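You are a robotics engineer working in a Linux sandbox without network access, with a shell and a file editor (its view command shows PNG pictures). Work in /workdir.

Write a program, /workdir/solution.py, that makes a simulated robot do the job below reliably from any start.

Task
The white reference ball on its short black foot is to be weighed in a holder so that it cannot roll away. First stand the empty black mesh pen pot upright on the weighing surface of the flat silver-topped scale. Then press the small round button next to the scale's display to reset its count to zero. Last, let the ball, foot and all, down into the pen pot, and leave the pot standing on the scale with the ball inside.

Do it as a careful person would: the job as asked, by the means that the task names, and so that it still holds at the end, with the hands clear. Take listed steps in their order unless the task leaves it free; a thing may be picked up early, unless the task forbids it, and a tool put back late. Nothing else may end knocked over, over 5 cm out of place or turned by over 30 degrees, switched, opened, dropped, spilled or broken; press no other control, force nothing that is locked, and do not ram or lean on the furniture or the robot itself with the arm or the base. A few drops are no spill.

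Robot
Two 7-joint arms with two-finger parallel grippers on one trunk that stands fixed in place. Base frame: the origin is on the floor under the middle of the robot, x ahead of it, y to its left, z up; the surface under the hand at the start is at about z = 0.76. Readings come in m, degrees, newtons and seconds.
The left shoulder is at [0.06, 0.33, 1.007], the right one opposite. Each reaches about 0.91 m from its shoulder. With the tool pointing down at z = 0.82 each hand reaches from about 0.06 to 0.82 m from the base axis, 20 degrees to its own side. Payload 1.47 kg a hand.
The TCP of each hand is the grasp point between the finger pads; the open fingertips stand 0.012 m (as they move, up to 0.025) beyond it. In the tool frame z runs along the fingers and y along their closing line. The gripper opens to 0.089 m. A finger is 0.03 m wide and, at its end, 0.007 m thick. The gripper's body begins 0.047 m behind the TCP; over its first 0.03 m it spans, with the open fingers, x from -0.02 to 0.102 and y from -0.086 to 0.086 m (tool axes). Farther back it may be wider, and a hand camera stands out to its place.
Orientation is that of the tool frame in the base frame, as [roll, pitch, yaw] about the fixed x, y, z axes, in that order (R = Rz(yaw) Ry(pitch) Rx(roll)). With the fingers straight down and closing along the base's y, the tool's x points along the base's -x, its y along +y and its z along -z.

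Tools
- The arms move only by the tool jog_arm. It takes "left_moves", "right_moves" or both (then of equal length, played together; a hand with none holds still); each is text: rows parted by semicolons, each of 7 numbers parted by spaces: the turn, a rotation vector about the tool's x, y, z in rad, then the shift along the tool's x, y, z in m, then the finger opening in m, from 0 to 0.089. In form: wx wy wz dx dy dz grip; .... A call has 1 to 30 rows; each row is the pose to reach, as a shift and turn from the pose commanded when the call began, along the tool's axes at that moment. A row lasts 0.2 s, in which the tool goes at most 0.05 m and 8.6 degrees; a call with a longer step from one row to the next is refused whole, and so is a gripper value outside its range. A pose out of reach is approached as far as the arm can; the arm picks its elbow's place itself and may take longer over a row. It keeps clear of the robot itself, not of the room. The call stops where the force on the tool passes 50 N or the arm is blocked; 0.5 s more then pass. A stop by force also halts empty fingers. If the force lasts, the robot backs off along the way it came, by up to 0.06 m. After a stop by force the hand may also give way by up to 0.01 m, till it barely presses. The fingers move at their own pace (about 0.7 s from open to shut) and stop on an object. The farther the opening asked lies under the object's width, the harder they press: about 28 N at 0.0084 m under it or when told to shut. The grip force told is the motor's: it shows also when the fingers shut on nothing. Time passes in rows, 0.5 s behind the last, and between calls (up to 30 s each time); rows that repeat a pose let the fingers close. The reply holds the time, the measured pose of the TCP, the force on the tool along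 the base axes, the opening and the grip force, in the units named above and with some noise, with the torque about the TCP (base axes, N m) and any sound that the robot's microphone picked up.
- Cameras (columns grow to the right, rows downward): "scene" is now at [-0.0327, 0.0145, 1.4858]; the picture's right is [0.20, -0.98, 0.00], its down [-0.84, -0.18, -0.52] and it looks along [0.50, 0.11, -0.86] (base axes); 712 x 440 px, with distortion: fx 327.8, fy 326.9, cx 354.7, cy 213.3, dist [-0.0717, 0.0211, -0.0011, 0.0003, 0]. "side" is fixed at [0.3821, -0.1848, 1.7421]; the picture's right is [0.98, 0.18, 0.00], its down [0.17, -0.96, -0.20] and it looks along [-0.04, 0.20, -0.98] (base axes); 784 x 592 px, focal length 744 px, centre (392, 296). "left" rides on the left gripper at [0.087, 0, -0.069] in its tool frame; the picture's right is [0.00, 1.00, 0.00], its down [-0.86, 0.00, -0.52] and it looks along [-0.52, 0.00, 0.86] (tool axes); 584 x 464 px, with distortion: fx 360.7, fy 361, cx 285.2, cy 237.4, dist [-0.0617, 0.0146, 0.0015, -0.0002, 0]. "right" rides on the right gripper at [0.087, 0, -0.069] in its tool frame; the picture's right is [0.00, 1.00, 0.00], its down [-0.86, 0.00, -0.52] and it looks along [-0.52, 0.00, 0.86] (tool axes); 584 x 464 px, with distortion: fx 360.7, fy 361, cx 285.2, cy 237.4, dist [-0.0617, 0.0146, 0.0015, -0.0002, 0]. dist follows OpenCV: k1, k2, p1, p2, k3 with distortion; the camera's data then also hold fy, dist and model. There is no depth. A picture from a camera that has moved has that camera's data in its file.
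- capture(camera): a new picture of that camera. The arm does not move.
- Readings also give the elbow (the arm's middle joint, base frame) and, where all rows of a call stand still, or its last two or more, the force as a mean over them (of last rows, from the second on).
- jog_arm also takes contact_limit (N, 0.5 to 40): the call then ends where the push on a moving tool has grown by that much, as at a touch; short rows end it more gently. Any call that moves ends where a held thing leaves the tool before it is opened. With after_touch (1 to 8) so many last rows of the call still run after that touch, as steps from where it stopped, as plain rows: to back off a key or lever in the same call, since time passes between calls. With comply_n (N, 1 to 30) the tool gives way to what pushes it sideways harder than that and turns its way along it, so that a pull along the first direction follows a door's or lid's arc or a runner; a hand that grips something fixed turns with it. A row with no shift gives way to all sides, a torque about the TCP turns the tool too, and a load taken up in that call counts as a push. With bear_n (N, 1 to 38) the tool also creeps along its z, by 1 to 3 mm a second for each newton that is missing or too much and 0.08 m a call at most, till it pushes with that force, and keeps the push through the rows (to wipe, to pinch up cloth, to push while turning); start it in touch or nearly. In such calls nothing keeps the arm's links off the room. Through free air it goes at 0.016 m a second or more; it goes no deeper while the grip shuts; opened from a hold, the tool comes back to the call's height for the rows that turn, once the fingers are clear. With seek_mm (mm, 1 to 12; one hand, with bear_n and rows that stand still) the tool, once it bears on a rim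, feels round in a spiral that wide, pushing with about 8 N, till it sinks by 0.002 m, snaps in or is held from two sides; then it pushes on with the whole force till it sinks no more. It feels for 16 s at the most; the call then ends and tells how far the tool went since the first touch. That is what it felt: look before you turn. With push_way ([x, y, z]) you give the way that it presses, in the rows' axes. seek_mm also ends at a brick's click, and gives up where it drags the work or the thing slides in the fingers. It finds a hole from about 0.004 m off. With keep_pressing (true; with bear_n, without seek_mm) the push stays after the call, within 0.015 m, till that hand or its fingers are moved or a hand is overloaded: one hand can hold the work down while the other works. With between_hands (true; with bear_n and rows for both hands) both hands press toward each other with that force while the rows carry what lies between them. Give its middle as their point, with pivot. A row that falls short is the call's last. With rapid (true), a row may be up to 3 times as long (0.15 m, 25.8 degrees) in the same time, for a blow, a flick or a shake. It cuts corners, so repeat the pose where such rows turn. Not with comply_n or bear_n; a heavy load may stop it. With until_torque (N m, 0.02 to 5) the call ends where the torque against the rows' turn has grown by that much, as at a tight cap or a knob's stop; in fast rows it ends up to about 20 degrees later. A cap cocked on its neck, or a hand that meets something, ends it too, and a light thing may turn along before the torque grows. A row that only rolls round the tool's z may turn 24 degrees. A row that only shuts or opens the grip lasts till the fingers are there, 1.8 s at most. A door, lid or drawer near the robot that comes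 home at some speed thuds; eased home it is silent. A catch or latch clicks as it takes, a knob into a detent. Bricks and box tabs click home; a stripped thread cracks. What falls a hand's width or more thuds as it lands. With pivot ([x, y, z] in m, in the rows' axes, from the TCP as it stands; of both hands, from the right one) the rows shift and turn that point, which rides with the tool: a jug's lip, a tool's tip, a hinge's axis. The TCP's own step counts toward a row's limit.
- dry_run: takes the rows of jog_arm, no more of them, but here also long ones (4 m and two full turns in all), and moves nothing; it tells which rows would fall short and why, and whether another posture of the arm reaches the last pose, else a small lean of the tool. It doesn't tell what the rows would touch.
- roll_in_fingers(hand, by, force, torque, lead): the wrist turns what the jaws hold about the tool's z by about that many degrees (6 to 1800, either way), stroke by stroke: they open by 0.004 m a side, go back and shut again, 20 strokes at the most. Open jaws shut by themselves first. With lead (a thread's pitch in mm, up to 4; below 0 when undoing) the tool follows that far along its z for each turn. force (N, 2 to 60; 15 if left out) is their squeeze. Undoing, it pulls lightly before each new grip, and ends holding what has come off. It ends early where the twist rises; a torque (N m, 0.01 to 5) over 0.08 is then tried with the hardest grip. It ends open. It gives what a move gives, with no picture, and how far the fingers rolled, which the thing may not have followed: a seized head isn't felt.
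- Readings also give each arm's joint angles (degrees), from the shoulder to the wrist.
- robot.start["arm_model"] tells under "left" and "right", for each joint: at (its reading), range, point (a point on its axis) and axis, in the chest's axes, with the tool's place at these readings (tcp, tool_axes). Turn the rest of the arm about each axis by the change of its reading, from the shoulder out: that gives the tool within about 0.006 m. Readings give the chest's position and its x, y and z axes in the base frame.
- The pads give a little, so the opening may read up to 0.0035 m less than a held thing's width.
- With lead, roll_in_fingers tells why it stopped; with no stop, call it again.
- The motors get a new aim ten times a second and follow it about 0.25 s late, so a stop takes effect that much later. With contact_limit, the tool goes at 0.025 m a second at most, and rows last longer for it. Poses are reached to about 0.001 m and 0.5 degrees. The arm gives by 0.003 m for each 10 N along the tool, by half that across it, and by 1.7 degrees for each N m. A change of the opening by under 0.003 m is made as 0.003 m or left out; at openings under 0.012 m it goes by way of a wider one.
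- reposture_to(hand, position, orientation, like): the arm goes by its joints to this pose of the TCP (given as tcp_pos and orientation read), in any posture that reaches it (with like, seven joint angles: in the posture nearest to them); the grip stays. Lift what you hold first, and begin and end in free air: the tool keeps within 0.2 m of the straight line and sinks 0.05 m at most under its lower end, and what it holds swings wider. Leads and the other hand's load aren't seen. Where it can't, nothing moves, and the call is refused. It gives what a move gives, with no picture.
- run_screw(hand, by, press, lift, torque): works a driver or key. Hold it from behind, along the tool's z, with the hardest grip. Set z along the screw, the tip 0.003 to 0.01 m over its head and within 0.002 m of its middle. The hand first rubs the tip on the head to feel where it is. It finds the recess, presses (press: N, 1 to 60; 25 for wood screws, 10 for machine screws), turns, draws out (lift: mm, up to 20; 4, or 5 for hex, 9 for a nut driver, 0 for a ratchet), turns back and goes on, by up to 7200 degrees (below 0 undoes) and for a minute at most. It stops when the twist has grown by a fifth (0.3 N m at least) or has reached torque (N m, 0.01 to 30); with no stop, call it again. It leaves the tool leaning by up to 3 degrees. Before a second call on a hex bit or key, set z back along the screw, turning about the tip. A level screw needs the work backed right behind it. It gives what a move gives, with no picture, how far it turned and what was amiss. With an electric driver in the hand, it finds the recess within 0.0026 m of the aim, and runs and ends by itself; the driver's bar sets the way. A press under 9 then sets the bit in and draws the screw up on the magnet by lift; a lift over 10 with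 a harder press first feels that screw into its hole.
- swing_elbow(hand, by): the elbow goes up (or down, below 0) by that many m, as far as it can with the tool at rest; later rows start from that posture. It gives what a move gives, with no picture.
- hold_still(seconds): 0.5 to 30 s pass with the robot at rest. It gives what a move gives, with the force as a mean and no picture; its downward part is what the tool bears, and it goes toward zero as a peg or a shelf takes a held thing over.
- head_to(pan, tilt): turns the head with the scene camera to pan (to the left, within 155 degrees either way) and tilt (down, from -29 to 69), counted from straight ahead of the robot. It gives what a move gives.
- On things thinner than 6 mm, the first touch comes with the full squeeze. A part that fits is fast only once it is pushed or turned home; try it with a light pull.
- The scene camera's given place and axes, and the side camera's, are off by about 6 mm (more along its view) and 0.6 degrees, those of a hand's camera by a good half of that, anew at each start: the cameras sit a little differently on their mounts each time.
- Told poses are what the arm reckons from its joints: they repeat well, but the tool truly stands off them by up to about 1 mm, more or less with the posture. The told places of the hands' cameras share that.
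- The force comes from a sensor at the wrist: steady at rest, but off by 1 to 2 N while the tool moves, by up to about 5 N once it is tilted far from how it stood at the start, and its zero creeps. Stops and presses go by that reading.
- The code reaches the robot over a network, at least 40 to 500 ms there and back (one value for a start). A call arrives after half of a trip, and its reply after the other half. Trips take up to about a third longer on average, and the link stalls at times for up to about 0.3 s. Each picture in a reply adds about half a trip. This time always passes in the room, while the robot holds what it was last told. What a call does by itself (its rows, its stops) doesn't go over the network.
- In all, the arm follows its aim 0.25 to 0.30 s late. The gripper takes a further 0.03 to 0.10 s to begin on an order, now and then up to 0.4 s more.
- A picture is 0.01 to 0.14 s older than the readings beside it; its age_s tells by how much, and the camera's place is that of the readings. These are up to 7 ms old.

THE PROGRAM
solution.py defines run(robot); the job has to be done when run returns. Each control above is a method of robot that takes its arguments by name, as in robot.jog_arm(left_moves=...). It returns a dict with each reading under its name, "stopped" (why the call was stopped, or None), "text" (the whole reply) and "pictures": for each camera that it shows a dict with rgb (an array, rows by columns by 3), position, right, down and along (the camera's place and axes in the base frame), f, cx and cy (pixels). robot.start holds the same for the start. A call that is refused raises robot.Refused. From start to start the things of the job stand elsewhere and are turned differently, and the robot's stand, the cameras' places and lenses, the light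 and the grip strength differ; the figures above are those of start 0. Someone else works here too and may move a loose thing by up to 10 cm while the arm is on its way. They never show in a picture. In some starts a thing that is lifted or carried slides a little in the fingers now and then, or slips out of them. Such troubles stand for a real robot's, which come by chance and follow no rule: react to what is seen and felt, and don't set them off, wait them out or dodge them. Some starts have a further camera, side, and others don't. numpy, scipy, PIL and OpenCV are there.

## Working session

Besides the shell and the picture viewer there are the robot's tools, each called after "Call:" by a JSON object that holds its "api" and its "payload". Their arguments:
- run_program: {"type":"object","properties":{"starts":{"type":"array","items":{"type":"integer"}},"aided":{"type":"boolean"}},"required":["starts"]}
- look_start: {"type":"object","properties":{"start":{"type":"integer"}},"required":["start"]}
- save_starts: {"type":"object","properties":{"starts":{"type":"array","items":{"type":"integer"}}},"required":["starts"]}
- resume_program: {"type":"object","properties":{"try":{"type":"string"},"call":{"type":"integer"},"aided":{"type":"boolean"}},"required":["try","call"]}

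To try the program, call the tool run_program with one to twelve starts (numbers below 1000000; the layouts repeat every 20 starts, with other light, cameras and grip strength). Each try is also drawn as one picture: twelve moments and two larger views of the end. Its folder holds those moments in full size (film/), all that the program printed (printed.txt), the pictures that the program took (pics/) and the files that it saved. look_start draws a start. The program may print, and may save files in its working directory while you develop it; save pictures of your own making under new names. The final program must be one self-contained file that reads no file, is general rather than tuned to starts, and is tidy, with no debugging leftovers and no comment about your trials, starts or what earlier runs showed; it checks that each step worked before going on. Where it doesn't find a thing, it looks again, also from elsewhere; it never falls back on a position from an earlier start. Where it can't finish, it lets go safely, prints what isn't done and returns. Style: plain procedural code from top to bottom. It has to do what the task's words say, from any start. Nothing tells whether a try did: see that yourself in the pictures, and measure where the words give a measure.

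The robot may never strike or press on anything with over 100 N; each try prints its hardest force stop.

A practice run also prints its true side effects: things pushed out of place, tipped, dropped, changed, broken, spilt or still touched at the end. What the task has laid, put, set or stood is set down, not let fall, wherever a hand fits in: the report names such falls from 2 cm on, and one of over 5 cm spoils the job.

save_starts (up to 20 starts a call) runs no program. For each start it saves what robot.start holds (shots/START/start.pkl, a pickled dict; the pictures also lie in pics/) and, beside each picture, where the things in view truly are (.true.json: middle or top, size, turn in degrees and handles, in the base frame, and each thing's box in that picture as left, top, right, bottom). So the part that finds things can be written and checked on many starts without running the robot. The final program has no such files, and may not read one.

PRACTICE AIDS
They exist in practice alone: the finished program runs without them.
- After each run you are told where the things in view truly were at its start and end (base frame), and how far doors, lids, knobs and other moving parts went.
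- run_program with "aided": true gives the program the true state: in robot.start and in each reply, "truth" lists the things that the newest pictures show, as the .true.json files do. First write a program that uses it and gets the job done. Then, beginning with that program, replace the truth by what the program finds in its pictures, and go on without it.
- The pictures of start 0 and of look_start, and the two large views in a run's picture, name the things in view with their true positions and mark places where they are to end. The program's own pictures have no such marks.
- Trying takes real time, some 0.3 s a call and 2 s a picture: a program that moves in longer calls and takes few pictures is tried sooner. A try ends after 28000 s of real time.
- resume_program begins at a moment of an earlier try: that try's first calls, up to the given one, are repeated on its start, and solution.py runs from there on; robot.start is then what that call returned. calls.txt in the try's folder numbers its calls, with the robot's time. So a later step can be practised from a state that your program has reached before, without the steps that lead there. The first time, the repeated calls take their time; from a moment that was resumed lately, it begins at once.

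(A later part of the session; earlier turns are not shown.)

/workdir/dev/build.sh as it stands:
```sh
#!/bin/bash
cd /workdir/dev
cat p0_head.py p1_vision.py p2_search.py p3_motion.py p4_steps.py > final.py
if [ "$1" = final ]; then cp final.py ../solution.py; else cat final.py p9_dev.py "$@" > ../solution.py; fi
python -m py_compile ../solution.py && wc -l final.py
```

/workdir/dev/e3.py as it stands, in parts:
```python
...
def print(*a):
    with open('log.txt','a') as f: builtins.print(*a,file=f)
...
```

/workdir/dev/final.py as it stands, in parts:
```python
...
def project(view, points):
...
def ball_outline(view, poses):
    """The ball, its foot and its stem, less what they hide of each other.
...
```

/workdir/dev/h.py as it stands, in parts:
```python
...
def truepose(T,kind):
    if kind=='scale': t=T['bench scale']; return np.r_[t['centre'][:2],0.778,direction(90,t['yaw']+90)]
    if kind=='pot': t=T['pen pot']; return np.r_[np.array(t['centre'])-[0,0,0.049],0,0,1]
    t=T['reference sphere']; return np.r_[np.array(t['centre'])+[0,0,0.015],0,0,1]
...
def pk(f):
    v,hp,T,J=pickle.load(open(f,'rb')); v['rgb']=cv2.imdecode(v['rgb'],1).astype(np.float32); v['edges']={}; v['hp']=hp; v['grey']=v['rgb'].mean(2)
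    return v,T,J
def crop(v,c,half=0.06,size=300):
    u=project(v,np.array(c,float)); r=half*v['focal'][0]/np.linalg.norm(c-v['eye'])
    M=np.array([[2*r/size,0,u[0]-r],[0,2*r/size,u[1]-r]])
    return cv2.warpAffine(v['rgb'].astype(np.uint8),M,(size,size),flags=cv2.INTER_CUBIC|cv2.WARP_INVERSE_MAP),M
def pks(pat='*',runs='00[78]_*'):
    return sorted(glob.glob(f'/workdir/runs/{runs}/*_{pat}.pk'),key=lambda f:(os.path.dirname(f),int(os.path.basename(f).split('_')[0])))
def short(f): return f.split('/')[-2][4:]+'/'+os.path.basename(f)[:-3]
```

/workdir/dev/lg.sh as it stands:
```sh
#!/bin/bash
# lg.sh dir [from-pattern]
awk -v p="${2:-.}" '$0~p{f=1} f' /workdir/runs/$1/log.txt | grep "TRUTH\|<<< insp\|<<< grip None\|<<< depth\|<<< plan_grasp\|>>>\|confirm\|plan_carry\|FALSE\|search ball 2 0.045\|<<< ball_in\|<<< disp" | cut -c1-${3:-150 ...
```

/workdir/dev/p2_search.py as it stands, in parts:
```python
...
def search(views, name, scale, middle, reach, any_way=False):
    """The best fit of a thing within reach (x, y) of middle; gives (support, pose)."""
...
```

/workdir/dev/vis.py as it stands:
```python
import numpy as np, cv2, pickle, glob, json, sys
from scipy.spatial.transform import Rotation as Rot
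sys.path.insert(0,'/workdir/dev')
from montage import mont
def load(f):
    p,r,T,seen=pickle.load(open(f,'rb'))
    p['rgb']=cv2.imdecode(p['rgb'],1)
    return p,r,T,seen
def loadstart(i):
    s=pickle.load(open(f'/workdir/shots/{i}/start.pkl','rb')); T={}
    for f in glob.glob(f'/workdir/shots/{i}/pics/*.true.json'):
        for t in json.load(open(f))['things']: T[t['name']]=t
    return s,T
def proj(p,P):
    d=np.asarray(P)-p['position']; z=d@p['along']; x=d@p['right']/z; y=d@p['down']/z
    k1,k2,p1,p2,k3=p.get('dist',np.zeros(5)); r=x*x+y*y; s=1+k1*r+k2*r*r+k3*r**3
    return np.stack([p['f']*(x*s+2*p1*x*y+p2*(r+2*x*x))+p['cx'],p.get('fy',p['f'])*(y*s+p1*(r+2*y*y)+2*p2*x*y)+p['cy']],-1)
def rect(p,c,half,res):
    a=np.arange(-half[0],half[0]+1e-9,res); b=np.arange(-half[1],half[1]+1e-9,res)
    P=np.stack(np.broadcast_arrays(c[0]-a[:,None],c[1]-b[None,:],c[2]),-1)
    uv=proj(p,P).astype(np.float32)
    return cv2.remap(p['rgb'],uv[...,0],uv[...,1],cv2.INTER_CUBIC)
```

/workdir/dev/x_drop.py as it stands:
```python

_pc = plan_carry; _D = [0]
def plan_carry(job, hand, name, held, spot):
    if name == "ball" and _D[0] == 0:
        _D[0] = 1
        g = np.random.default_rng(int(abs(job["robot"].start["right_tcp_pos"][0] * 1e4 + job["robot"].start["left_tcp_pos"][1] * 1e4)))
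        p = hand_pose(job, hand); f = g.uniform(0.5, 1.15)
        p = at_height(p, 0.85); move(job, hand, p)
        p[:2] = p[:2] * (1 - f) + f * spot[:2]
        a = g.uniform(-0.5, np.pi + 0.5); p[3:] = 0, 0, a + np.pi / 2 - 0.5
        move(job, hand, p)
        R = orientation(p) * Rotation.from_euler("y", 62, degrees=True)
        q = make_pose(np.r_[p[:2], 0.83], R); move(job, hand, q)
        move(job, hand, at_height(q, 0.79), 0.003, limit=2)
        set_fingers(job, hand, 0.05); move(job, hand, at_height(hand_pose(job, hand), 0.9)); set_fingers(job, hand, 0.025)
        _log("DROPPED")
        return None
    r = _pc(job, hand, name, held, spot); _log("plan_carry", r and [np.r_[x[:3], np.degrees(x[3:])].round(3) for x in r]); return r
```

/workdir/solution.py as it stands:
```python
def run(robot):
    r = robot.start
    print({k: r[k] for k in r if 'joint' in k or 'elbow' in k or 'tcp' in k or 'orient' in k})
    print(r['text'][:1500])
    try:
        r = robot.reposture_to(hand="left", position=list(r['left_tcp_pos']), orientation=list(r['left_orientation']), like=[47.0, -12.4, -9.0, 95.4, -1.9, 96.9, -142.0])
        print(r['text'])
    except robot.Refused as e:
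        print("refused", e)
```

```bash
cd /workdir/dev; cat > t.py <<'E'
exec(open('h.py').read())
fs=[f for f in pks('*_left','008_start21') if os.path.basename(f).startswith('42_')]+[f for f in pks('*_left','012_start29') if os.path.basename(f)[:2] in('34','36','38','39')]+[f for f in pks('*_left','013_start34') if os.path.basename(f)[:2] in('46','47','48')]
ims=[];ims2=[]
for f in fs:
    v,T,J=pk(f); t=T['reference sphere']; c=np.array(t['centre']); S=truepose(T,'scale')
    s,x=search([v],'ball',S,c,0.02,True)
    im,M=crop(v,c,0.05,300); ims2.append(im.copy())
    for l,cc,sh,w in ball_outline(v,x[None]):
        for u in project(v,l[0]):
            q=(u-M[:,2])/M[0,0]; cv2.circle(im,(int(q[0]),int(q[1])),1,(255,0,0),-1)
    print(short(f),t['tilt'],c,'%.2f'%s,x)
    ims.append(im)
from PIL import Image
Image.fromarray(np.vstack([np.hstack(ims[:4]),np.hstack(ims2[:4]),np.hstack(ims[4:8]),np.hstack(ims2[4:8])])).save('/workdir/tmp/a.png')
v,T,J=pk(fs[0]); Image.fromarray(v['rgb'].astype(np.uint8)).save('/workdir/tmp/b.png'); print(project(v,truepose(T,'scale')[:3]+[.08,-.1,0]))
E
python t.py
```

```text
start21/42_survey_left 91 [0.538 0.074 0.775] 0.28 [ 0.532  0.056  0.794  0.724 -0.644  0.248]
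start29/34_survey_left 91 [0.504 0.125 0.775] 0.31 [ 0.497  0.139  0.775 -0.411  0.911 -0.027]
start29/36_inspect_left 91 [0.504 0.125 0.775] 0.31 [ 0.498  0.139  0.775 -0.4    0.916 -0.023]
start29/38_grip_left 91 [0.504 0.125 0.775] 0.30 [ 0.501  0.138  0.775 -0.402  0.915 -0.027]
start29/39_grip_left 91 [0.504 0.125 0.775] 0.26 [ 0.501  0.139  0.775 -0.404  0.914 -0.029]
start34/46_inspect_left 92 [0.533 0.137 0.775] 0.48 [ 0.521  0.148  0.775 -0.681  0.732 -0.023]
start34/47_inspect_left 92 [0.533 0.137 0.775] 0.42 [ 0.52   0.147  0.775 -0.689  0.724 -0.026]
start34/48_grip_left 92 [0.533 0.137 0.775] 0.50 [ 0.521  0.149  0.775 -0.682  0.731 -0.022]
[ 42.419 342.209]
```

View /workdir/tmp/a.png

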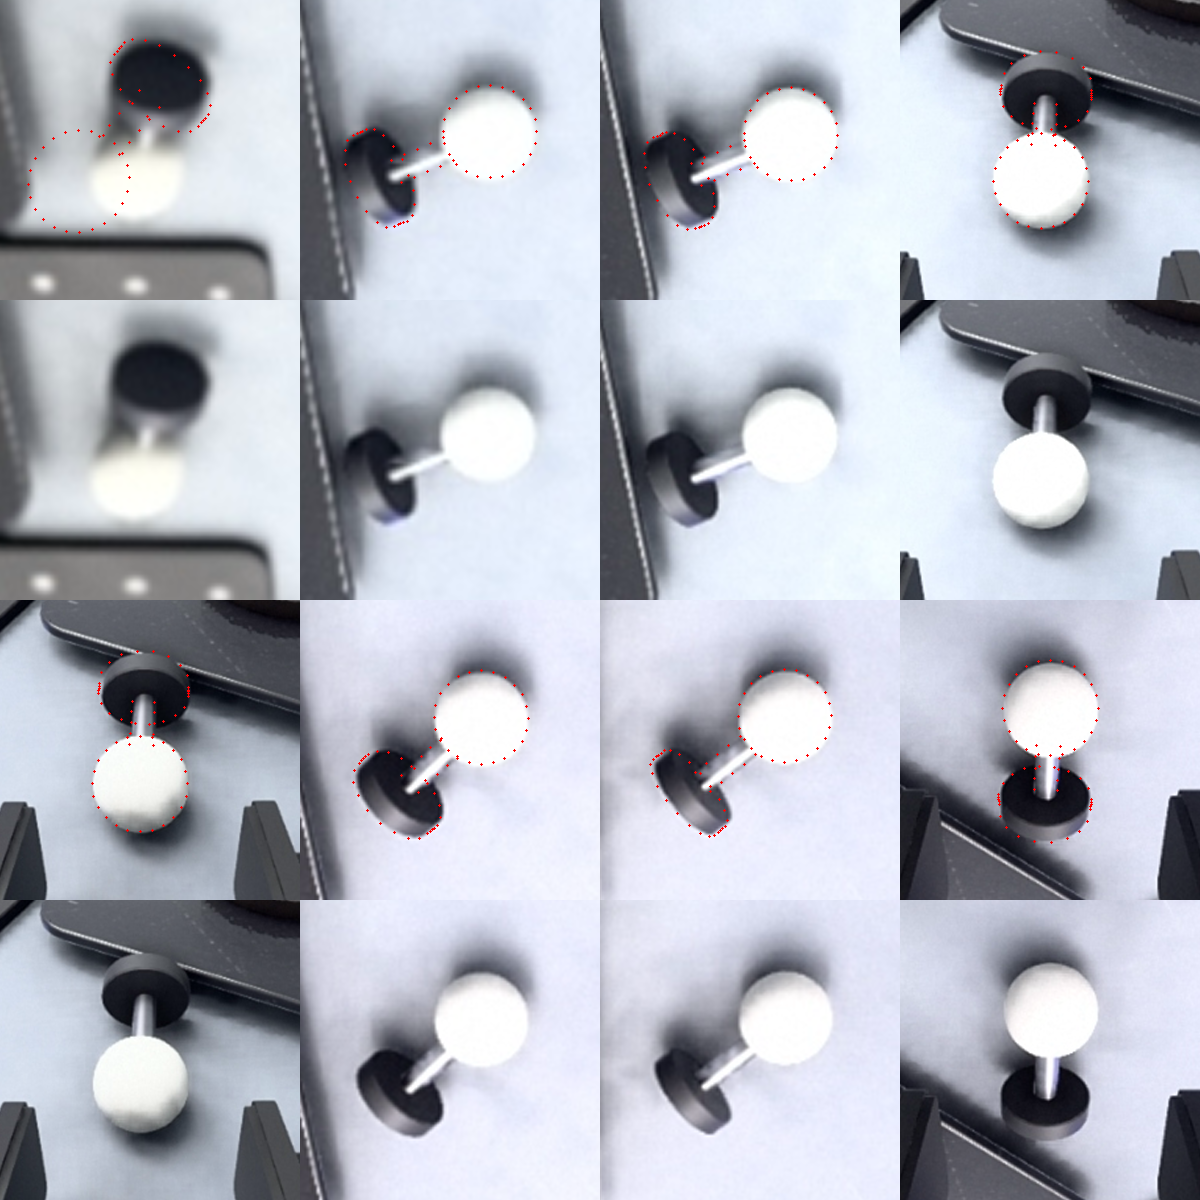

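View /workdir/tmp/b.png

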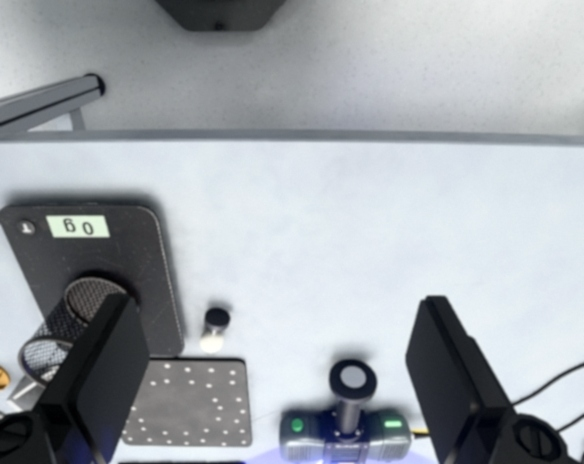

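```bash
cd /workdir/dev; ./build.sh x_drop.py
```

```text
858 final.py
```

Call:
{"api": "run_program", "payload": {"starts": [29,33,34,35,36,37], "aided": true}}

```text
start 29: the program ran to its end; ended at 254 s after 150 calls; force stops 0; side effects: none; picture: runs/015_start29/film.png
truly, at the start (base frame, m): pen pot middle [0.463, -0.272, 0.809], turned -91.0 degrees; bench scale pan top [0.488, 0.0, 0.778], turned -90.0 degrees; bench scale tare button middle [0.384, -0.055, 0.779], slid to -0.0 (shut 0.0, open 0.002); reference sphere middle [0.322, 0.168, 0.789], turned -100.0 degrees; bench scale middle [0.47, 0.0, 0.769], turned -90.0 degrees; broken bronze impeller middle [0.645, -0.23, 0.774], turned -90.0 degrees
truly, at the end (base frame, m): pen pot middle [0.489, -0.001, 0.827], turned -91.0 degrees; bench scale pan top [0.488, 0.0, 0.778], turned -90.0 degrees; bench scale tare button middle [0.384, -0.055, 0.779], slid to -0.0 (shut 0.0, open 0.002); reference sphere middle [0.489, -0.003, 0.811], turned 177.0 degrees; bench scale middle [0.47, 0.0, 0.769], turned -90.0 degrees; broken bronze impeller middle [0.645, -0.23, 0.774], turned -90.0 degrees; cast bracket middle [0.65, -0.125, 0.785], turned -70.0 degrees
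truly, parts that move: bench scale tare button slides from 0 (shut) to 2 (open) mm: -0 at the start, -0 to 1.5 on the way, -0 at the end; scan button slides from 0 (shut) to 3 (open) mm: -0 at the start, -0 to -0 on the way, -0 at the end
Done: the pot stands on the zeroed scale with the ball inside.

start 33: the program ran to its end; ended at 464 s after 188 calls; force stops 0; side effects: none; picture: runs/015_start33/film.png
truly, at the start (base frame, m): pen pot middle [0.584, -0.208, 0.809], turned -78.0 degrees; bench scale pan top [0.588, -0.05, 0.778], turned -90.0 degrees; bench scale tare button middle [0.484, -0.105, 0.779], slid to -0.0 (shut 0.0, open 0.002); reference sphere middle [0.497, 0.159, 0.789], turned -121.0 degrees; bench scale middle [0.57, -0.05, 0.769], turned -90.0 degrees
truly, at the end (base frame, m): pen pot middle [0.595, -0.067, 0.827], turned -78.0 degrees; bench scale pan top [0.588, -0.05, 0.778], turned -90.0 degrees; bench scale tare button middle [0.484, -0.105, 0.779], slid to -0.0 (shut 0.0, open 0.002); reference sphere middle [0.579, 0.105, 0.775], turned 158.0 degrees; bench scale middle [0.57, -0.05, 0.769], turned -90.0 degrees
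truly, parts that move: bench scale tare button slides from 0 (shut) to 2 (open) mm: -0 at the start, -0 to 1.5 on the way, -0 at the end; scan button slides from 0 (shut) to 3 (open) mm: -0 at the start, -0 to -0 on the way, -0 at the end
Not done: letting the ball into the pot (the ball is nowhere that a hand can take it).

start 34: the program ran to its end; ended at 877 s after 431 calls; force stops 0; side effects: none; picture: runs/015_start34/film.png
truly, at the start (base frame, m): pen pot middle [0.414, -0.241, 0.809], turned -64.0 degrees; bench scale pan top [0.538, 0.0, 0.778], turned -90.0 degrees; bench scale tare button middle [0.434, -0.055, 0.779], slid to -0.0 (shut 0.0, open 0.002); reference sphere middle [0.376, 0.167, 0.789], turned -56.0 degrees; bench scale middle [0.52, 0.0, 0.769], turned -90.0 degrees
truly, at the end (base frame, m): pen pot middle [0.539, 0.002, 0.827], turned -65.0 degrees; bench scale pan top [0.538, 0.0, 0.778], turned -90.0 degrees; bench scale tare button middle [0.434, -0.055, 0.779], slid to -0.0 (shut 0.0, open 0.002); reference sphere middle [0.555, 0.177, 0.775], turned 135.0 degrees; bench scale middle [0.52, 0.0, 0.769], turned -90.0 degrees
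truly, parts that move: bench scale tare button slides from 0 (shut) to 2 (open) mm: -0 at the start, -0 to 1.5 on the way, -0 at the end; scan button slides from 0 (shut) to 3 (open) mm: -0 at the start, -0 to -0 on the way, -0 at the end
Not done: letting the ball into the pot (a step keeps failing).

start 35: the program ran to its end; ended at 266 s after 150 calls; force stops 0; side effects: none; picture: runs/015_start35/film.png
truly, at the start (base frame, m): pen pot middle [0.472, -0.355, 0.809], turned 59.0 degrees; bench scale pan top [0.538, -0.05, 0.778], turned -90.0 degrees; bench scale tare button middle [0.434, -0.105, 0.779], slid to -0.0 (shut 0.0, open 0.002); reference sphere middle [0.562, 0.193, 0.789], turned 42.0 degrees; bench scale middle [0.52, -0.05, 0.769], turned -90.0 degrees
truly, at the end (base frame, m): pen pot middle [0.542, -0.051, 0.827], turned 59.0 degrees; bench scale pan top [0.538, -0.05, 0.778], turned -90.0 degrees; bench scale tare button middle [0.434, -0.105, 0.779], slid to -0.0 (shut 0.0, open 0.002); reference sphere middle [0.543, -0.048, 0.811], turned -72.0 degrees; bench scale middle [0.52, -0.05, 0.769], turned -90.0 degrees
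truly, parts that move: bench scale tare button slides from 0 (shut) to 2 (open) mm: -0 at the start, -0 to 1.7 on the way, -0 at the end; scan button slides from 0 (shut) to 3 (open) mm: -0 at the start, -0 to -0 on the way, -0 at the end
Done: the pot stands on the zeroed scale with the ball inside.

start 36: the program ran to its end; ended at 667 s after 322 calls; force stops 0; side effects: none; picture: runs/015_start36/film.png
truly, at the start (base frame, m): pen pot middle [0.59, -0.33, 0.809], turned 126.0 degrees; bench scale pan top [0.588, -0.05, 0.778], turned -90.0 degrees; bench scale tare button middle [0.484, -0.105, 0.779], slid to -0.0 (shut 0.0, open 0.002); reference sphere middle [0.506, 0.079, 0.789], turned -38.0 degrees; bench scale middle [0.57, -0.05, 0.769], turned -90.0 degrees
truly, at the end (base frame, m): pen pot middle [0.587, -0.048, 0.827], turned 124.0 degrees; bench scale pan top [0.588, -0.05, 0.778], turned -90.0 degrees; bench scale tare button middle [0.484, -0.105, 0.779], slid to -0.0 (shut 0.0, open 0.002); reference sphere middle [0.62, 0.066, 0.775], turned -127.0 degrees; bench scale middle [0.57, -0.05, 0.769], turned -90.0 degrees
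truly, parts that move: bench scale tare button slides from 0 (shut) to 2 (open) mm: -0 at the start, -0 to 1.5 on the way, -0 at the end; scan button slides from 0 (shut) to 3 (open) mm: -0 at the start, -0 to -0 on the way, -0 at the end
Not done: letting the ball into the pot (the ball is nowhere that a hand can take it).

start 37: the program ran to its end; ended at 204 s after 134 calls; force stops 0; side effects: none; picture: runs/015_start37/film.png
truly, at the start (base frame, m): pen pot middle [0.432, -0.157, 0.809], turned -44.0 degrees; bench scale pan top [0.488, 0.0, 0.778], turned -90.0 degrees; bench scale tare button middle [0.384, -0.055, 0.779], slid to -0.0 (shut 0.0, open 0.002); reference sphere middle [0.433, 0.27, 0.789], turned 39.0 degrees; bench scale middle [0.47, 0.0, 0.769], turned -90.0 degrees; broken bronze impeller middle [0.645, -0.23, 0.774], turned -90.0 degrees; cast bracket middle [0.65, -0.125, 0.785], turned -70.0 degrees; nylon gear middle [0.65, -0.33, 0.773], turned -90.0 degrees
truly, at the end (base frame, m): pen pot middle [0.486, -0.002, 0.827], turned -43.0 degrees; bench scale pan top [0.488, 0.0, 0.778], turned -90.0 degrees; bench scale tare button middle [0.384, -0.055, 0.779], slid to -0.0 (shut 0.0, open 0.002); reference sphere middle [0.487, -0.002, 0.811], turned -55.0 degrees; bench scale middle [0.47, 0.0, 0.769], turned -90.0 degrees; broken bronze impeller middle [0.645, -0.23, 0.774], turned -90.0 degrees; cast bracket middle [0.65, -0.125, 0.785], turned -70.0 degrees
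truly, parts that move: bench scale tare button slides from 0 (shut) to 2 (open) mm: -0 at the start, -0 to 1.5 on the way, -0 at the end; scan button slides from 0 (shut) to 3 (open) mm: -0 at the start, -0 to -0 on the way, -0 at the end
Done: the pot stands on the zeroed scale with the ball inside.
```

```bash
cd /workdir; for s in 33 34 36; do echo == $s; ./dev/lg.sh 015_start$s DROPPED 200 | head -42; done; head -c 600 runs/015_start33/log.txt | head -3
```

```text
== 33
 145.0 >>> set_down
 160.2    TRUTH pen pot [0.595, -0.067, 0.827] tilt 0
 160.2    TRUTH reference sphere [0.579, 0.105, 0.775] tilt 91
 160.2 >>> lower_ball
 182.4   search ball 2 0.045 True fit 0.41 [ 0.5734  0.0906  0.7711 -0.3953 -0.9182 -0.0241] err [ 0.3 -0.7 -3.6] tilt 91/91 2.3s
 182.4 <<< inspect True
 182.4 <<< plan_grasp None
 182.4 <<< grip None
 198.3 >>> lower_ball
 212.9   search ball 2 0.045 True fit 0.46 [ 0.5726  0.0904  0.7726 -0.396  -0.918  -0.02  ] err [-0.4 -0.8 -2.1] tilt 91/91 1.5s
 212.9 <<< inspect True
 212.9 <<< plan_grasp None
 212.9 <<< grip None
 243.2 >>> lower_ball
 258.4   search ball 2 0.045 True fit 0.45 [ 0.5731  0.0906  0.7707 -0.3891 -0.921  -0.0208] err [-0.  -0.5 -4. ] tilt 91/91 1.8s
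 258.4 <<< inspect True
 258.4 <<< plan_grasp None
 258.4 <<< grip None
 279.1 >>> lower_ball
 298.6   search ball 2 0.045 True fit 0.41 [ 0.5731  0.0905  0.7714 -0.3899 -0.9207 -0.0197] err [-0.1 -0.7 -3.3] tilt 91/91 1.7s
 298.6 <<< inspect True
 298.6 <<< plan_grasp None
 298.6 <<< grip None
 306.5 >>> lower_ball
 327.1   search ball 2 0.045 True fit 0.42 [ 0.5722  0.0903  0.7733 -0.4018 -0.9153 -0.0257] err [-0.7 -1.  -1.3] tilt 91/91 1.5s
 327.1 <<< inspect True
 327.1 <<< plan_grasp None
 327.1 <<< grip None
 345.6 >>> lower_ball
 360.4   search ball 2 0.045 True fit 0.45 [ 0.5733  0.0904  0.7714 -0.3834 -0.9233 -0.0221] err [ 0.1 -0.7 -3.2] tilt 91/91 1.6s
 360.4 <<< inspect True
 360.4 <<< plan_grasp None
 360.4 <<< grip None
 397.8 >>> lower_ball
 417.2   search ball 2 0.045 True fit 0.41 [ 0.573   0.0905  0.7721 -0.3873 -0.9218 -0.0185] err [-0.2 -0.7 -2.6] tilt 91/91 1.7s
 417.2 <<< inspect True
 417.2 <<< plan_grasp None
 417.2 <<< grip None
 437.0 >>> lower_ball
 455.8   search ball 2 0.045 True fit 0.44 [ 0.5727  0.0903  0.7722 -0.3932 -0.9191 -0.0256] err [-0.4 -0.9 -2.4] tilt 91/91 2.3s
 455.8 <<< inspect True
 455.8 <<< plan_grasp None
== 34
 149.0 >>> set_down
 160.1    TRUTH reference sphere [0.544, 0.125, 0.775] tilt 91
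 160.1 >>> lower_ball
 181.4   search ball 2 0.045 True fit 0.44 [ 0.5329  0.1365  0.7722 -0.743   0.6688 -0.0246] err [ 0.1  1.5 -2.4] tilt 91/91 1.4s
 181.4 <<< inspect True
 181.4 <<< plan_grasp [ 0.5287  0.1403  0.7898 -0.25   -0.2777 -0.7329]
 189.8   confirm ball fit 0.31 moved [-1.1 -1.7] err [-1.  -0.2  0.8] tilt 91/91
 191.4   confirm ball fit 0.32 moved [-1.9  1.2] err [-2.9  1.   0.8] tilt 91/91
 197.0 <<< depth_in_hand 0.005000000000000011
 197.0 plan_carry [array([  0.526,   0.14 ,   0.84 , -14.321, -16.171, -41.781]), array([  0.544,   0.161,   0.84 , -68.241,  14.722,  78.067]), array([  0.544,   0.161,   0.84 , -68.241,  14.722,  78
 205.8 >>> set_down
 209.1 move l [0.5445 0.1609 0.8119] [-68.  14.  78.] miss [ 0.2 -0.4 31.9] lim 3 F [-0.8, -2.8, -0.8] w 0.0292 j [-68  99  80 108 -32  59 -86] FALSE stopped in row 12 (left hand): the force on the to
 218.7    TRUTH reference sphere [0.542, 0.146, 0.789] tilt 0
 218.7 >>> lower_ball
 230.8 <<< inspect True
 230.8 <<< plan_grasp [ 0.5397  0.1469  0.82    0.     -0.      0.    ]
 234.6   confirm ball fit 0.48 moved [ 1.1 -0.2] err [-1.2  0.7  0.5] tilt 0/0
 236.2   confirm ball fit 0.54 moved [-0.4 -0.4] err [-1.6  0.2  0.5] tilt 0/0
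 241.4 <<< depth_in_hand -0.0004999999999999935
 241.4 plan_carry [array([ 0.54 ,  0.146,  0.85 ,  0.1  ,  0.1  , -0.   ]), array([ 0.54 ,  0.147,  0.85 ,  0.1  ,  0.1  , -0.   ]), array([ 0.54 ,  0.147,  0.85 ,  0.1  ,  0.1  , -0.   ])]
 243.6 move l [0.5405 0.1462 0.8505] [ 0.  0. -0.] miss [ 0.1 -0.3  0.3] lim None F [-0.8, -0.1, -0.9] w 0.0258 j [ -46   65   88  111  -67   80 -118] FALSE stopped in row 2 (left hand): the held thin
 243.6 >>> set_down
 250.5    TRUTH reference sphere [0.565, 0.175, 0.775] tilt 92
 250.5 >>> lower_ball
 261.1   search ball 2 0.045 True fit 0.45 [ 0.5747  0.1871  0.772   0.6811  0.7297 -0.06  ] err [-0.6  1.1 -2.1] tilt 93/92 1.8s
 261.1 <<< inspect True
 261.1 <<< plan_grasp [ 0.5789  0.1916  0.789  -0.2991  0.2792  3.9614]
 274.2   confirm ball fit 0.50 moved [-0.5  0.1] err [-1.1  1.2  0.7] tilt 93/92
 275.9   confirm ball fit 0.42 moved [1.1 1. ] err [-0.   2.2  0.7] tilt 93/92
 279.7 move l [0.5811 0.1944 0.7949] [-17.  16. 227.] miss [1.7 1.7 5.9] lim 4 F [-1.2, -0.7, -0.2] w 0.05 j [-32  49  50  96 -18  64  68] FALSE stopped in row 4 (left hand): the force on the tool cha
 282.7 <<< grip None
 292.7 >>> lower_ball
 305.0   search ball 2 0.045 True fit 0.46 [ 0.5754  0.1868  0.771   0.6867  0.7209 -0.094 ] err [ 0.1  1.  -2.6] tilt 95/92 2.2s
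 305.0 <<< inspect True
 305.0 <<< plan_grasp [ 0.58    0.1916  0.7889 -0.3209  0.3057  3.9513]
 318.8   confirm ball fit 0.39 moved [-0.7  0.3] err [-0.6  1.3  1.3] tilt 95/92
 320.4   confirm ball fit 0.33 moved [0.7 1.3] err [0.1 2.6 1.3] tilt 95/92
 324.0 move l [0.5842 0.1979 0.8019] [-18.  18. 227.] miss [ 4.2  4.7 13. ] lim 4 F [-1.1, -0.9, -0.3] w 0.05 j [-37  55  58  93 -24  68  71] FALSE stopped in row 4 (left hand): the force on the tool 
 326.7 <<< grip None
 336.5 >>> lower_ball
 347.5   search ball 2 0.045 True fit 0.47 [ 0.5752  0.1869  0.7708  0.6833  0.7255 -0.082 ] err [-0.  1. -3.] tilt 95/92 1.5s
 347.5 <<< inspect True
== 36
 133.7 >>> set_down
 146.3    TRUTH reference sphere [0.627, 0.099, 0.775] tilt 91
 146.3 >>> lower_ball
 168.0   search ball 2 0.045 True fit 0.49 [ 0.6119  0.1003  0.7721 -0.9923  0.1218 -0.0233] err [-0.2 -0.5 -2.6] tilt 91/91 1.4s
 168.0 <<< inspect True
 168.0 <<< plan_grasp [ 0.6063  0.101   0.7899 -0.0454 -0.3696 -0.1222]
 173.6   confirm ball fit 0.35 moved [-0.9  0.6] err [-1.1  0.   0.8] tilt 91/91
 175.2   confirm ball fit 0.30 moved [-1.5  0.2] err [-2.6  0.2  0.8] tilt 91/91
 180.2 <<< depth_in_hand 0.004500000000000011
 180.2 plan_carry [array([  0.605,   0.102,   0.839,  -2.811, -20.913,  -7.137]), array([  0.591,   0.114,   0.839, -69.749,   8.254,  83.073]), array([  0.591,   0.114,   0.839, -69.749,   8.254,  83
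 187.5 >>> set_down
 190.6 move l [0.5912 0.114  0.81  ] [-70.   8.  83.] miss [-0.6 -0.4 30. ] lim 3 F [3.2, -0.9, -2.0] w 0.0297 j [ 127  -81 -111  104   -2   45 -102] FALSE stopped in row 12 (left hand): the force on 
 199.9    TRUTH reference sphere [0.59, 0.099, 0.789] tilt 0
 199.9 >>> lower_ball
 212.2 <<< inspect True
 212.2 <<< plan_grasp [ 0.5877  0.0985  0.82    0.     -0.      0.    ]
 215.8   confirm ball fit 0.49 moved [1.1 0.1] err [-1.2 -0.4  0.5] tilt 0/0
 217.9   confirm ball fit 0.50 moved [-0.8 -0.2] err [-1.9 -0.6  0.5] tilt 0/0
 223.8 <<< depth_in_hand -0.000999999999999994
 223.8 plan_carry [array([ 0.588,  0.098,  0.85 ,  0.001,  0.1  , -0.3  ]), array([ 0.591,  0.099,  0.85 ,  0.001,  0.1  , -0.3  ]), array([ 0.591,  0.099,  0.85 ,  0.001,  0.1  , -0.3  ])]
 226.5    TRUTH reference sphere [0.593, 0.099, 0.82] tilt 0
 226.5 <<< depth_in_hand -0.0014999999999999944
 229.9 move l [ 0.5826 -0.0345  0.9544] [-0.  0. -0.] miss [ 0.6 11.3 -0.1] lim None F [-0.3, -1.0, -1.1] w 0.0297 j [ 176  -65  -93   66  -66   97 -118] FALSE 
 233.8 >>> set_down
 236.9 move l [0.5928 0.1002 0.8216] [ 0. -0. -0.] miss [-0.2  0.2 41.6] lim 3 F [0.3, -0.4, 0.0] w 0.0292 j [ 149  -73  -96   95  -74   83 -119] FALSE stopped in row 12 (left hand): the force on the 
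 243.6    TRUTH reference sphere [0.594, 0.102, 0.789] tilt 0
 264.1 <<< ball_in_pot False
 264.1 >>> lower_ball
 269.8 <<< inspect True
 269.8 <<< plan_grasp [ 0.5924  0.1016  0.82    0.     -0.      0.    ]
 273.5   confirm ball fit 0.52 moved [1.  0.1] err [-0.6 -0.3  0.5] tilt 0/0
 275.7   confirm ball fit 0.47 moved [-0.2  0.3] err [-0.8 -0.   0.5] tilt 0/0
 281.9 <<< depth_in_hand 6.938893903907228e-18
 281.9 plan_carry [array([ 0.593,  0.102,  0.85 ,  0.2  , -0.001, -0.4  ]), array([ 0.581,  0.104,  0.85 ,  0.2  , -0.001, -0.4  ]), array([ 0.581,  0.104,  0.85 ,  0.2  , -0.001, -0.4  ])]
 284.2 move l [0.5932 0.1021 0.8502] [ 0.  0. -0.] miss [0.2 0.4 0.3] lim None F [-0.3, -0.7, -0.6] w 0.0267 j [  32   29  -11   98    6   54 -161] FALSE stopped in row 2 (left hand): the held thing l
 284.2 >>> set_down
 290.8    TRUTH reference sphere [0.62, 0.066, 0.775] tilt 92
 312.4 <<< ball_in_pot False
 312.4 >>> lower_ball
 329.3   search ball 2 0.045 True fit 0.47 [ 0.6333  0.0586  0.7699  0.8318 -0.5441 -0.11  ] err [ 0.8  0.8 -3.4] tilt 96/92 1.7s
 329.3 <<< inspect True
 329.3 <<< plan_grasp None
   1.8 move l [0.3601 0.2203 1.1001] [-0. -0. -0.] miss [0.1 0.3 0.1] lim None F [-0.1, 0.0, 0.3] w 0.0888 j [  31  -31   -8  123   -4   87 -156] 
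   3.0 move r [ 0.3596 -0.2204  1.0998] [-0. -0.  0.] miss [-0.4 -0.4 -0.2] lim None F [-0.2, -0.1, -0.2] w 0.0888 j [  61  -36  -28  123  -16   90 -142] 
   4.3 fingers left 0.089 0.0888 0.1
```

```bash
cd /workdir; for s in 35 37 29; do echo == $s; grep "move l \[0.3[56][0-9]* *0.2[12][0-9]* *1.\(1\|09\)" runs/015_start$s/log.txt | sed 's/.* j //'; grep "move r \[ 0.3[56][0-9]* *-0.2[12][0-9]* *1.\(1\|09\)" runs/015_start$s/log.txt | sed 's/.* j /R /'; done; python - <<'E'
import json
t=json.load(open('/workdir/shots/14/pics/000_scene.true.json')) if False else None
import glob
f=glob.glob('/workdir/shots/14/**/*.true.json',recursive=True); print(f)
for x in json.load(open([g for g in f if 'scene' in g][0]))['things'] if isinstance(json.load(open(f[0])),dict) else json.load(open(f[0])): print({k:v for k,v in x.items() if k in('name','centre','size','top')})
E
```

```text
== 35
[  28  -31   -6  123   -3   87 -157] 
[  29  -31   -6  124   -3   87 -157] 
[ 118  -71  -42  117  -46  118 -105] 
[ 105  -61  -44  119  -40  108 -114] 
[ 105  -60  -44  119  -39  108 -114] 
[ 109  -64  -44  119  -42  110 -111] 
[  33  -31   -9  123   -4   87 -154] 
[  33  -31   -9  123   -5   88 -154] 
R [  79  -43  -37  122  -25   95 -132] 
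R [  96  -54  -43  121  -34  102 -121] 
R [  95  -52  -43  120  -33  101 -122] 
== 37
[  46  -33  -18  123  -10   88 -150] 
[  45  -32  -18  123   -9   88 -150] 
[ 118  -71  -42  117  -46  118 -105] 
[ 106  -62  -44  119  -40  108 -114] 
[ 109  -64  -44  119  -42  111 -111] 
[ 108  -63  -44  119  -41  110 -112] 
R [  75  -41  -36  122  -23   93 -134] 
R [  80  -44  -38  122  -25   95 -132] 
R [  81  -44  -38  122  -26   95 -131] 
== 29
[  31  -31   -8  123   -4   87 -156] 
[  32  -31   -8  124   -4   87 -155] 
[   6  -31   10  123    5   87 -166] 
[  -8  -33   20  123   11   88 -172] 
[  -2  -32   16  123    8   88 -169] 
[  -4  -33   17  124   10   88 -170] 
R [  76  -42  -36  122  -23   94 -134] 
R [  78  -42  -37  122  -24   94 -133] 
R [  89  -49  -41  121  -30   98 -126] 
R [  87  -48  -40  121  -29   98 -127] 
['/workdir/shots/14/pics/000_side.true.json', '/workdir/shots/14/pics/000_scene.true.json', '/workdir/shots/14/pics/000_right.true.json', '/workdir/shots/14/pics/000_left.true.json']
{'name': 'pen pot', 'centre': [0.414, -0.241, 0.809], 'size': [0.08, 0.08, 0.098]}
{'name': 'bench scale pan', 'top': [0.538, 0.0, 0.778], 'size': [0.146, 0.14]}
{'name': 'bench scale tare button', 'centre': [0.434, -0.055, 0.779]}
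{'name': 'reference sphere', 'centre': [0.376, 0.167, 0.789], 'size': [0.032, 0.032, 0.059]}
{'name': 'bench scale', 'centre': [0.52, 0.0, 0.769], 'size': [0.17, 0.22, 0.018]}
```

```bash
cd /workdir/runs; for d in 00[78]_* 009_* 01[0-5]_*; do [ -f $d/log.txt ] && echo "$d grips: $(grep -c 'fingers .* 0.02[0-9] 0.02[89]' $d/log.txt) left: $(grep 'held thing l\|held thin$\|the held' $d/log.txt | awk '{printf "%s(%s) ", $1, $3}')"; done
```

```text
007_start0 grips: 0 left: 
007_start6 grips: 0 left: 
008_start13 grips: 0 left: 91.1(l) 
008_start14 grips: 0 left: 
008_start15 grips: 0 left: 
008_start16 grips: 0 left: 
008_start17 grips: 0 left: 
008_start18 grips: 0 left: 
008_start19 grips: 0 left: 
008_start21 grips: 0 left: 106.8(l) 
008_start22 grips: 0 left: 
008_start23 grips: 0 left: 
008_start24 grips: 0 left: 
008_start8 grips: 0 left: 86.3(l) 
009_start21 grips: 1 left: 
009_start8 grips: 1 left: 
010_start25 grips: 1 left: 
010_start26 grips: 2 left: 
010_start27 grips: 1 left: 
010_start28 grips: 2 left: 93.7(l) 
011_start27 grips: 0 left: 
012_start27 grips: 1 left: 
012_start29 grips: 3 left: 
012_start30 grips: 3 left: 
012_start31 grips: 0 left: 
013_start27 grips: 3 left: 
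013_start29 grips: 1 left: 
013_start31 grips: 3 left: 
013_start32 grips: 3 left: 
013_start33 grips: 4 left: 
013_start34 grips: 14 left: 280.4(l) 658.7(l) 937.8(l) 
015_start29 grips: 3 left: 
015_start33 grips: 1 left: 
015_start34 grips: 5 left: 243.6(l) 716.4(l) 763.1(l) 
015_start35 grips: 3 left: 
015_start36 grips: 4 left: 284.2(l) 
015_start37 grips: 3 left: 
```

```bash
cd /workdir/runs; grep -B8 -A3 'the held' 008_start13/log.txt | cut -c1-200; grep -B6 -A1 'the held' 015_start34/log.txt | cut -c1-200;  awk '$2>236 && $2<246' 015_start34/calls.txt
```

```text
  85.5 move l [0.4952 0.1587 0.852 ] [-0. -0. -0.] miss [-0.1  0.2  0. ] lim None F [0.4, 0.3, 0.2] w 0.05 
  87.5 move l [0.4952 0.1579 0.8198] [-0.  0.  0.] miss [-0.1 -0.6 -0.2] lim 4 F [0.4, 0.1, 0.0] w 0.05 
  89.0 fingers left 0.0185 0.0292 26.0
  89.0 <<< grip [-0.0002  0.0005  0.0154  0.0017 -0.     -1.    ]
  89.0    TRUTH reference sphere [0.497, 0.158, 0.79] tilt 1
  89.0 look 21 depth_in_hand left
  89.0 <<< depth_in_hand 0.0010000000000000078
  90.4 move l [0.4952 0.1579 0.8502] [-0. -0.  0.] miss [ 0.  -0.1  0.3] lim None F [0.5, 0.5, 0.3] w 0.0281 
  91.1 move l [0.5016 0.154  0.8498] [0. 0. 0.] miss [-89.2  54.5  -0.1] lim None F [0.4, 0.6, -0.4] w 0.0189 FALSE stopped in row 1 (left hand): the held thing left the tool; the commanded pose is no
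  91.1 >>> set_down
  92.4 fingers left 0.05 0.05 0.1
  93.7 move l [0.502  0.1541 0.9105] [-0. -0.  0.] miss [0.2 0.2 0.8] lim None F [0.5, 0.1, 0.1] w 0.05 
 239.9 move l [0.54   0.1455 0.82  ] [ 0.  0. -0.] miss [-0.4 -0.7  0. ] lim 4 F [-0.7, 0.0, -0.6] w 0.05 j [ -45   67   85  112  -70   77 -117] 
 241.4 fingers left 0.027 0.0296 18.4
 241.4 <<< grip [-0.     -0.0003  0.0157  0.0017  0.0017 -1.    ]
 241.4 look 43 depth_in_hand left
 241.4 <<< depth_in_hand -0.0004999999999999935
 241.4 plan_carry [array([ 0.54 ,  0.146,  0.85 ,  0.1  ,  0.1  , -0.   ]), array([ 0.54 ,  0.147,  0.85 ,  0.1  ,  0.1  , -0.   ]), array([ 0.54 ,  0.147,  0.85 ,  0.1  ,  0.1  , -0.   ])]
 243.6 move l [0.5405 0.1462 0.8505] [ 0.  0. -0.] miss [ 0.1 -0.3  0.3] lim None F [-0.8, -0.1, -0.9] w 0.0258 j [ -46   65   88  111  -67   80 -118] FALSE stopped in row 2 (left hand): the held thin
 243.6 >>> set_down
--
 712.3 move l [0.5792 0.1924 0.7898] [-17.  15. 227.] miss [0.4 0.3 0.8] lim 4 F [-1.0, -0.6, 2.4] w 0.05 j [-46 100 100  93 -77  98  96] 
 714.3 fingers left 0.027 0.0292 16.5
 714.3 <<< grip [-0.0003 -0.0002  0.0162  0.9437 -0.0063 -0.3306]
 714.3 look 110 depth_in_hand left
 714.3 <<< depth_in_hand 0.006500000000000013
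 714.3 plan_carry [array([  0.579,   0.192,   0.84 , -16.432,  15.076, 227.22 ]), array([  0.54 ,   0.162,   0.84 , -70.618,  -3.262,  92.264]), array([  0.54 ,   0.162,   0.84 , -70.618,  -3.262,  92
 716.4 move l [0.5792 0.1928 0.8388] [-17.  15. 227.] miss [ 0.1  0.6 -1.3] lim None F [-1.1, -0.3, -0.8] w 0.0255 j [-45  96 104  91 -73 102  97] FALSE stopped in row 3 (left hand): the held thing le
 716.4 >>> set_down
--
 759.5 move l [0.5778 0.1908 0.7893] [-17.  15. 229.] miss [0.8 0.6 0.3] lim 4 F [-0.9, -0.3, -0.6] w 0.0496 j [-47 100 100  94 -76  98  98] 
 760.9 fingers left 0.027 0.0296 18.3
 760.9 <<< grip [-0.0006 -0.0006  0.0159  0.9398 -0.0034 -0.3417]
 760.9 look 117 depth_in_hand left
 760.9 <<< depth_in_hand 0.007000000000000013
 760.9 plan_carry [array([  0.578,   0.19 ,   0.841, -17.275,  14.881, 229.02 ]), array([  0.538,   0.162,   0.841, -69.832,  -5.15 ,  94.01 ]), array([  0.538,   0.162,   0.841, -69.832,  -5.15 ,  94
 763.1 move l [0.5778 0.1905 0.8408] [-17.  15. 229.] miss [-0.1  0.1  0.3] lim None F [-1.3, -0.6, -0.8] w 0.0269 j [-46  96 104  92 -72 101  99] FALSE stopped in row 3 (left hand): the held thing le
 763.1 >>> set_down
136 236.2 s jog_arm
137 236.5 s capture
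138 237.7 s jog_arm
139 239.9 s jog_arm
140 241.4 s jog_arm
141 241.7 s capture
142 242.2 s dry_run
143 243.6 s jog_arm
144 245.1 s jog_arm
```

```bash
cd /workdir/runs; python - <<'E'
import glob,re
for d in sorted(glob.glob('0[01][0-9]_*/log.txt')):
    cur=None; out=[]; ds=[]
    for l in open(d):
        if '>>> stand_pot' in l or '>>> lower_ball' in l:
            if ds: out.append(cur+':'+'/'.join(ds))
            cur='P' if 'pot' in l else 'B'; ds=[]
        m=re.search(r'<<< depth_in_hand (\S+)',l)
        if m:
            try: ds.append('%.0f'%(float(m.group(1))*1000))
            except: ds.append(m.group(1))
        if 'the held' in l: ds.append('OUT')
    if ds: out.append(cur+':'+'/'.join(ds))
    print(d[:-8],*out)
E
```

```text
005_start10
005_start11
005_start12
005_start13
005_start3
005_start4
005_start6
005_start7Traceback (most recent call last):
  File "<stdin>", line 13, in <module>
TypeError: unsupported operand type(s) for +: 'NoneType' and 'str'
```

```bash
cd /workdir/runs; python - <<'E'
import glob,re
for d in sorted(glob.glob('0[01][0-9]_*/log.txt')):
    if d<'007': continue
    cur='?'; out=[]; ds=[]
    for l in open(d):
        if '>>> stand_pot' in l or '>>> lower_ball' in l:
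            if ds: out.append(cur+':'+'/'.join(ds))
            cur='P' if 'pot' in l else 'B'; ds=[]
        m=re.search(r'<<< depth_in_hand (\S+)',l)
        if m:
            try: ds.append('%.0f'%(float(m.group(1))*1000))
            except: ds.append(m.group(1))
        if 'the held' in l: ds.append('OUT')
    if ds: out.append(cur+':'+'/'.join(ds))
    print(d[:-8],*out)
E
```

```text
007_start0 P:1/-1 B:3/2
007_start6 P:-1/-1 B:2/1
008_start13 P:-1/-2 B:1/OUT B:2/1
008_start14 P:-0/-1 B:1/0
008_start15 P:-1/-0 B:1/2
008_start16 P:2/-1 B:1/1
008_start17 P:3/2 B:1/0
008_start18 P:-2/-1 B:1/2
008_start19 P:4/2 B:1/1
008_start21 P:-1/30 P:-1/-1 B:2/OUT
008_start22 P:-1/-0 B:1/2
008_start23 P:-2/-2 B:2/1
008_start24 P:-1/31 P:2/-2 B:0/-0
008_start8 P:-1/-1 B:0/OUT
009_start21 P:-1/-1 B:0/-1
009_start8 P:-1/-1 B:1/2
010_start25 P:1/1 B:-0
010_start26 P:1/2 B:1 B:0/1
010_start27 P:3/36 P:-1/32 P:-2/-1 B:1
010_start28 P:-1/4 B:1/OUT B:1/-0
011_start27
012_start27 P:3/32 P:2/1 P:-1/-1 B:0
012_start29 P:-0/0 B:-0 B:3 B:1/1
012_start30 P:-1/-1 B:1 B:-0 B:1/1
012_start31 P:-1/-1
013_start27 P:2/-1 B:-0 B:4 B:-0/-0
013_start29 P:-0/-0 B:-2
013_start31 P:-1/-1 B:0 B:6 B:-1/-0
013_start32 P:-1/-1 B:-0 B:9 B:2/-3
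013_start33 P:3/2 B:-1 B:5 B:-2/-2 B:-0/-1
013_start34 P:2/2 B:-1 B:-1/OUT B:-1 B:1/-1 B:-0/-0 B:0/0 B:0/0 B:-1/-1 B:0/OUT B:0/1 B:-0/-2 B:-2/-2 B:-0/-0 B:-1/-2/OUT
015_start29 P:-0/-0 B:-0 B:3 B:-1/-3
015_start33 P:2/2 B:-1
015_start34 P:2/23 P:2/2 B:-1 B:5 B:-0/OUT B:7/OUT B:7/OUT
015_start35 P:-1/-0 B:-1 B:4 B:-0/-0
015_start36 P:0/-1 B:1 B:5 B:-1/-1 B:0/OUT
015_start37 P:1/-0 B:0 B:4 B:-0/-1
```

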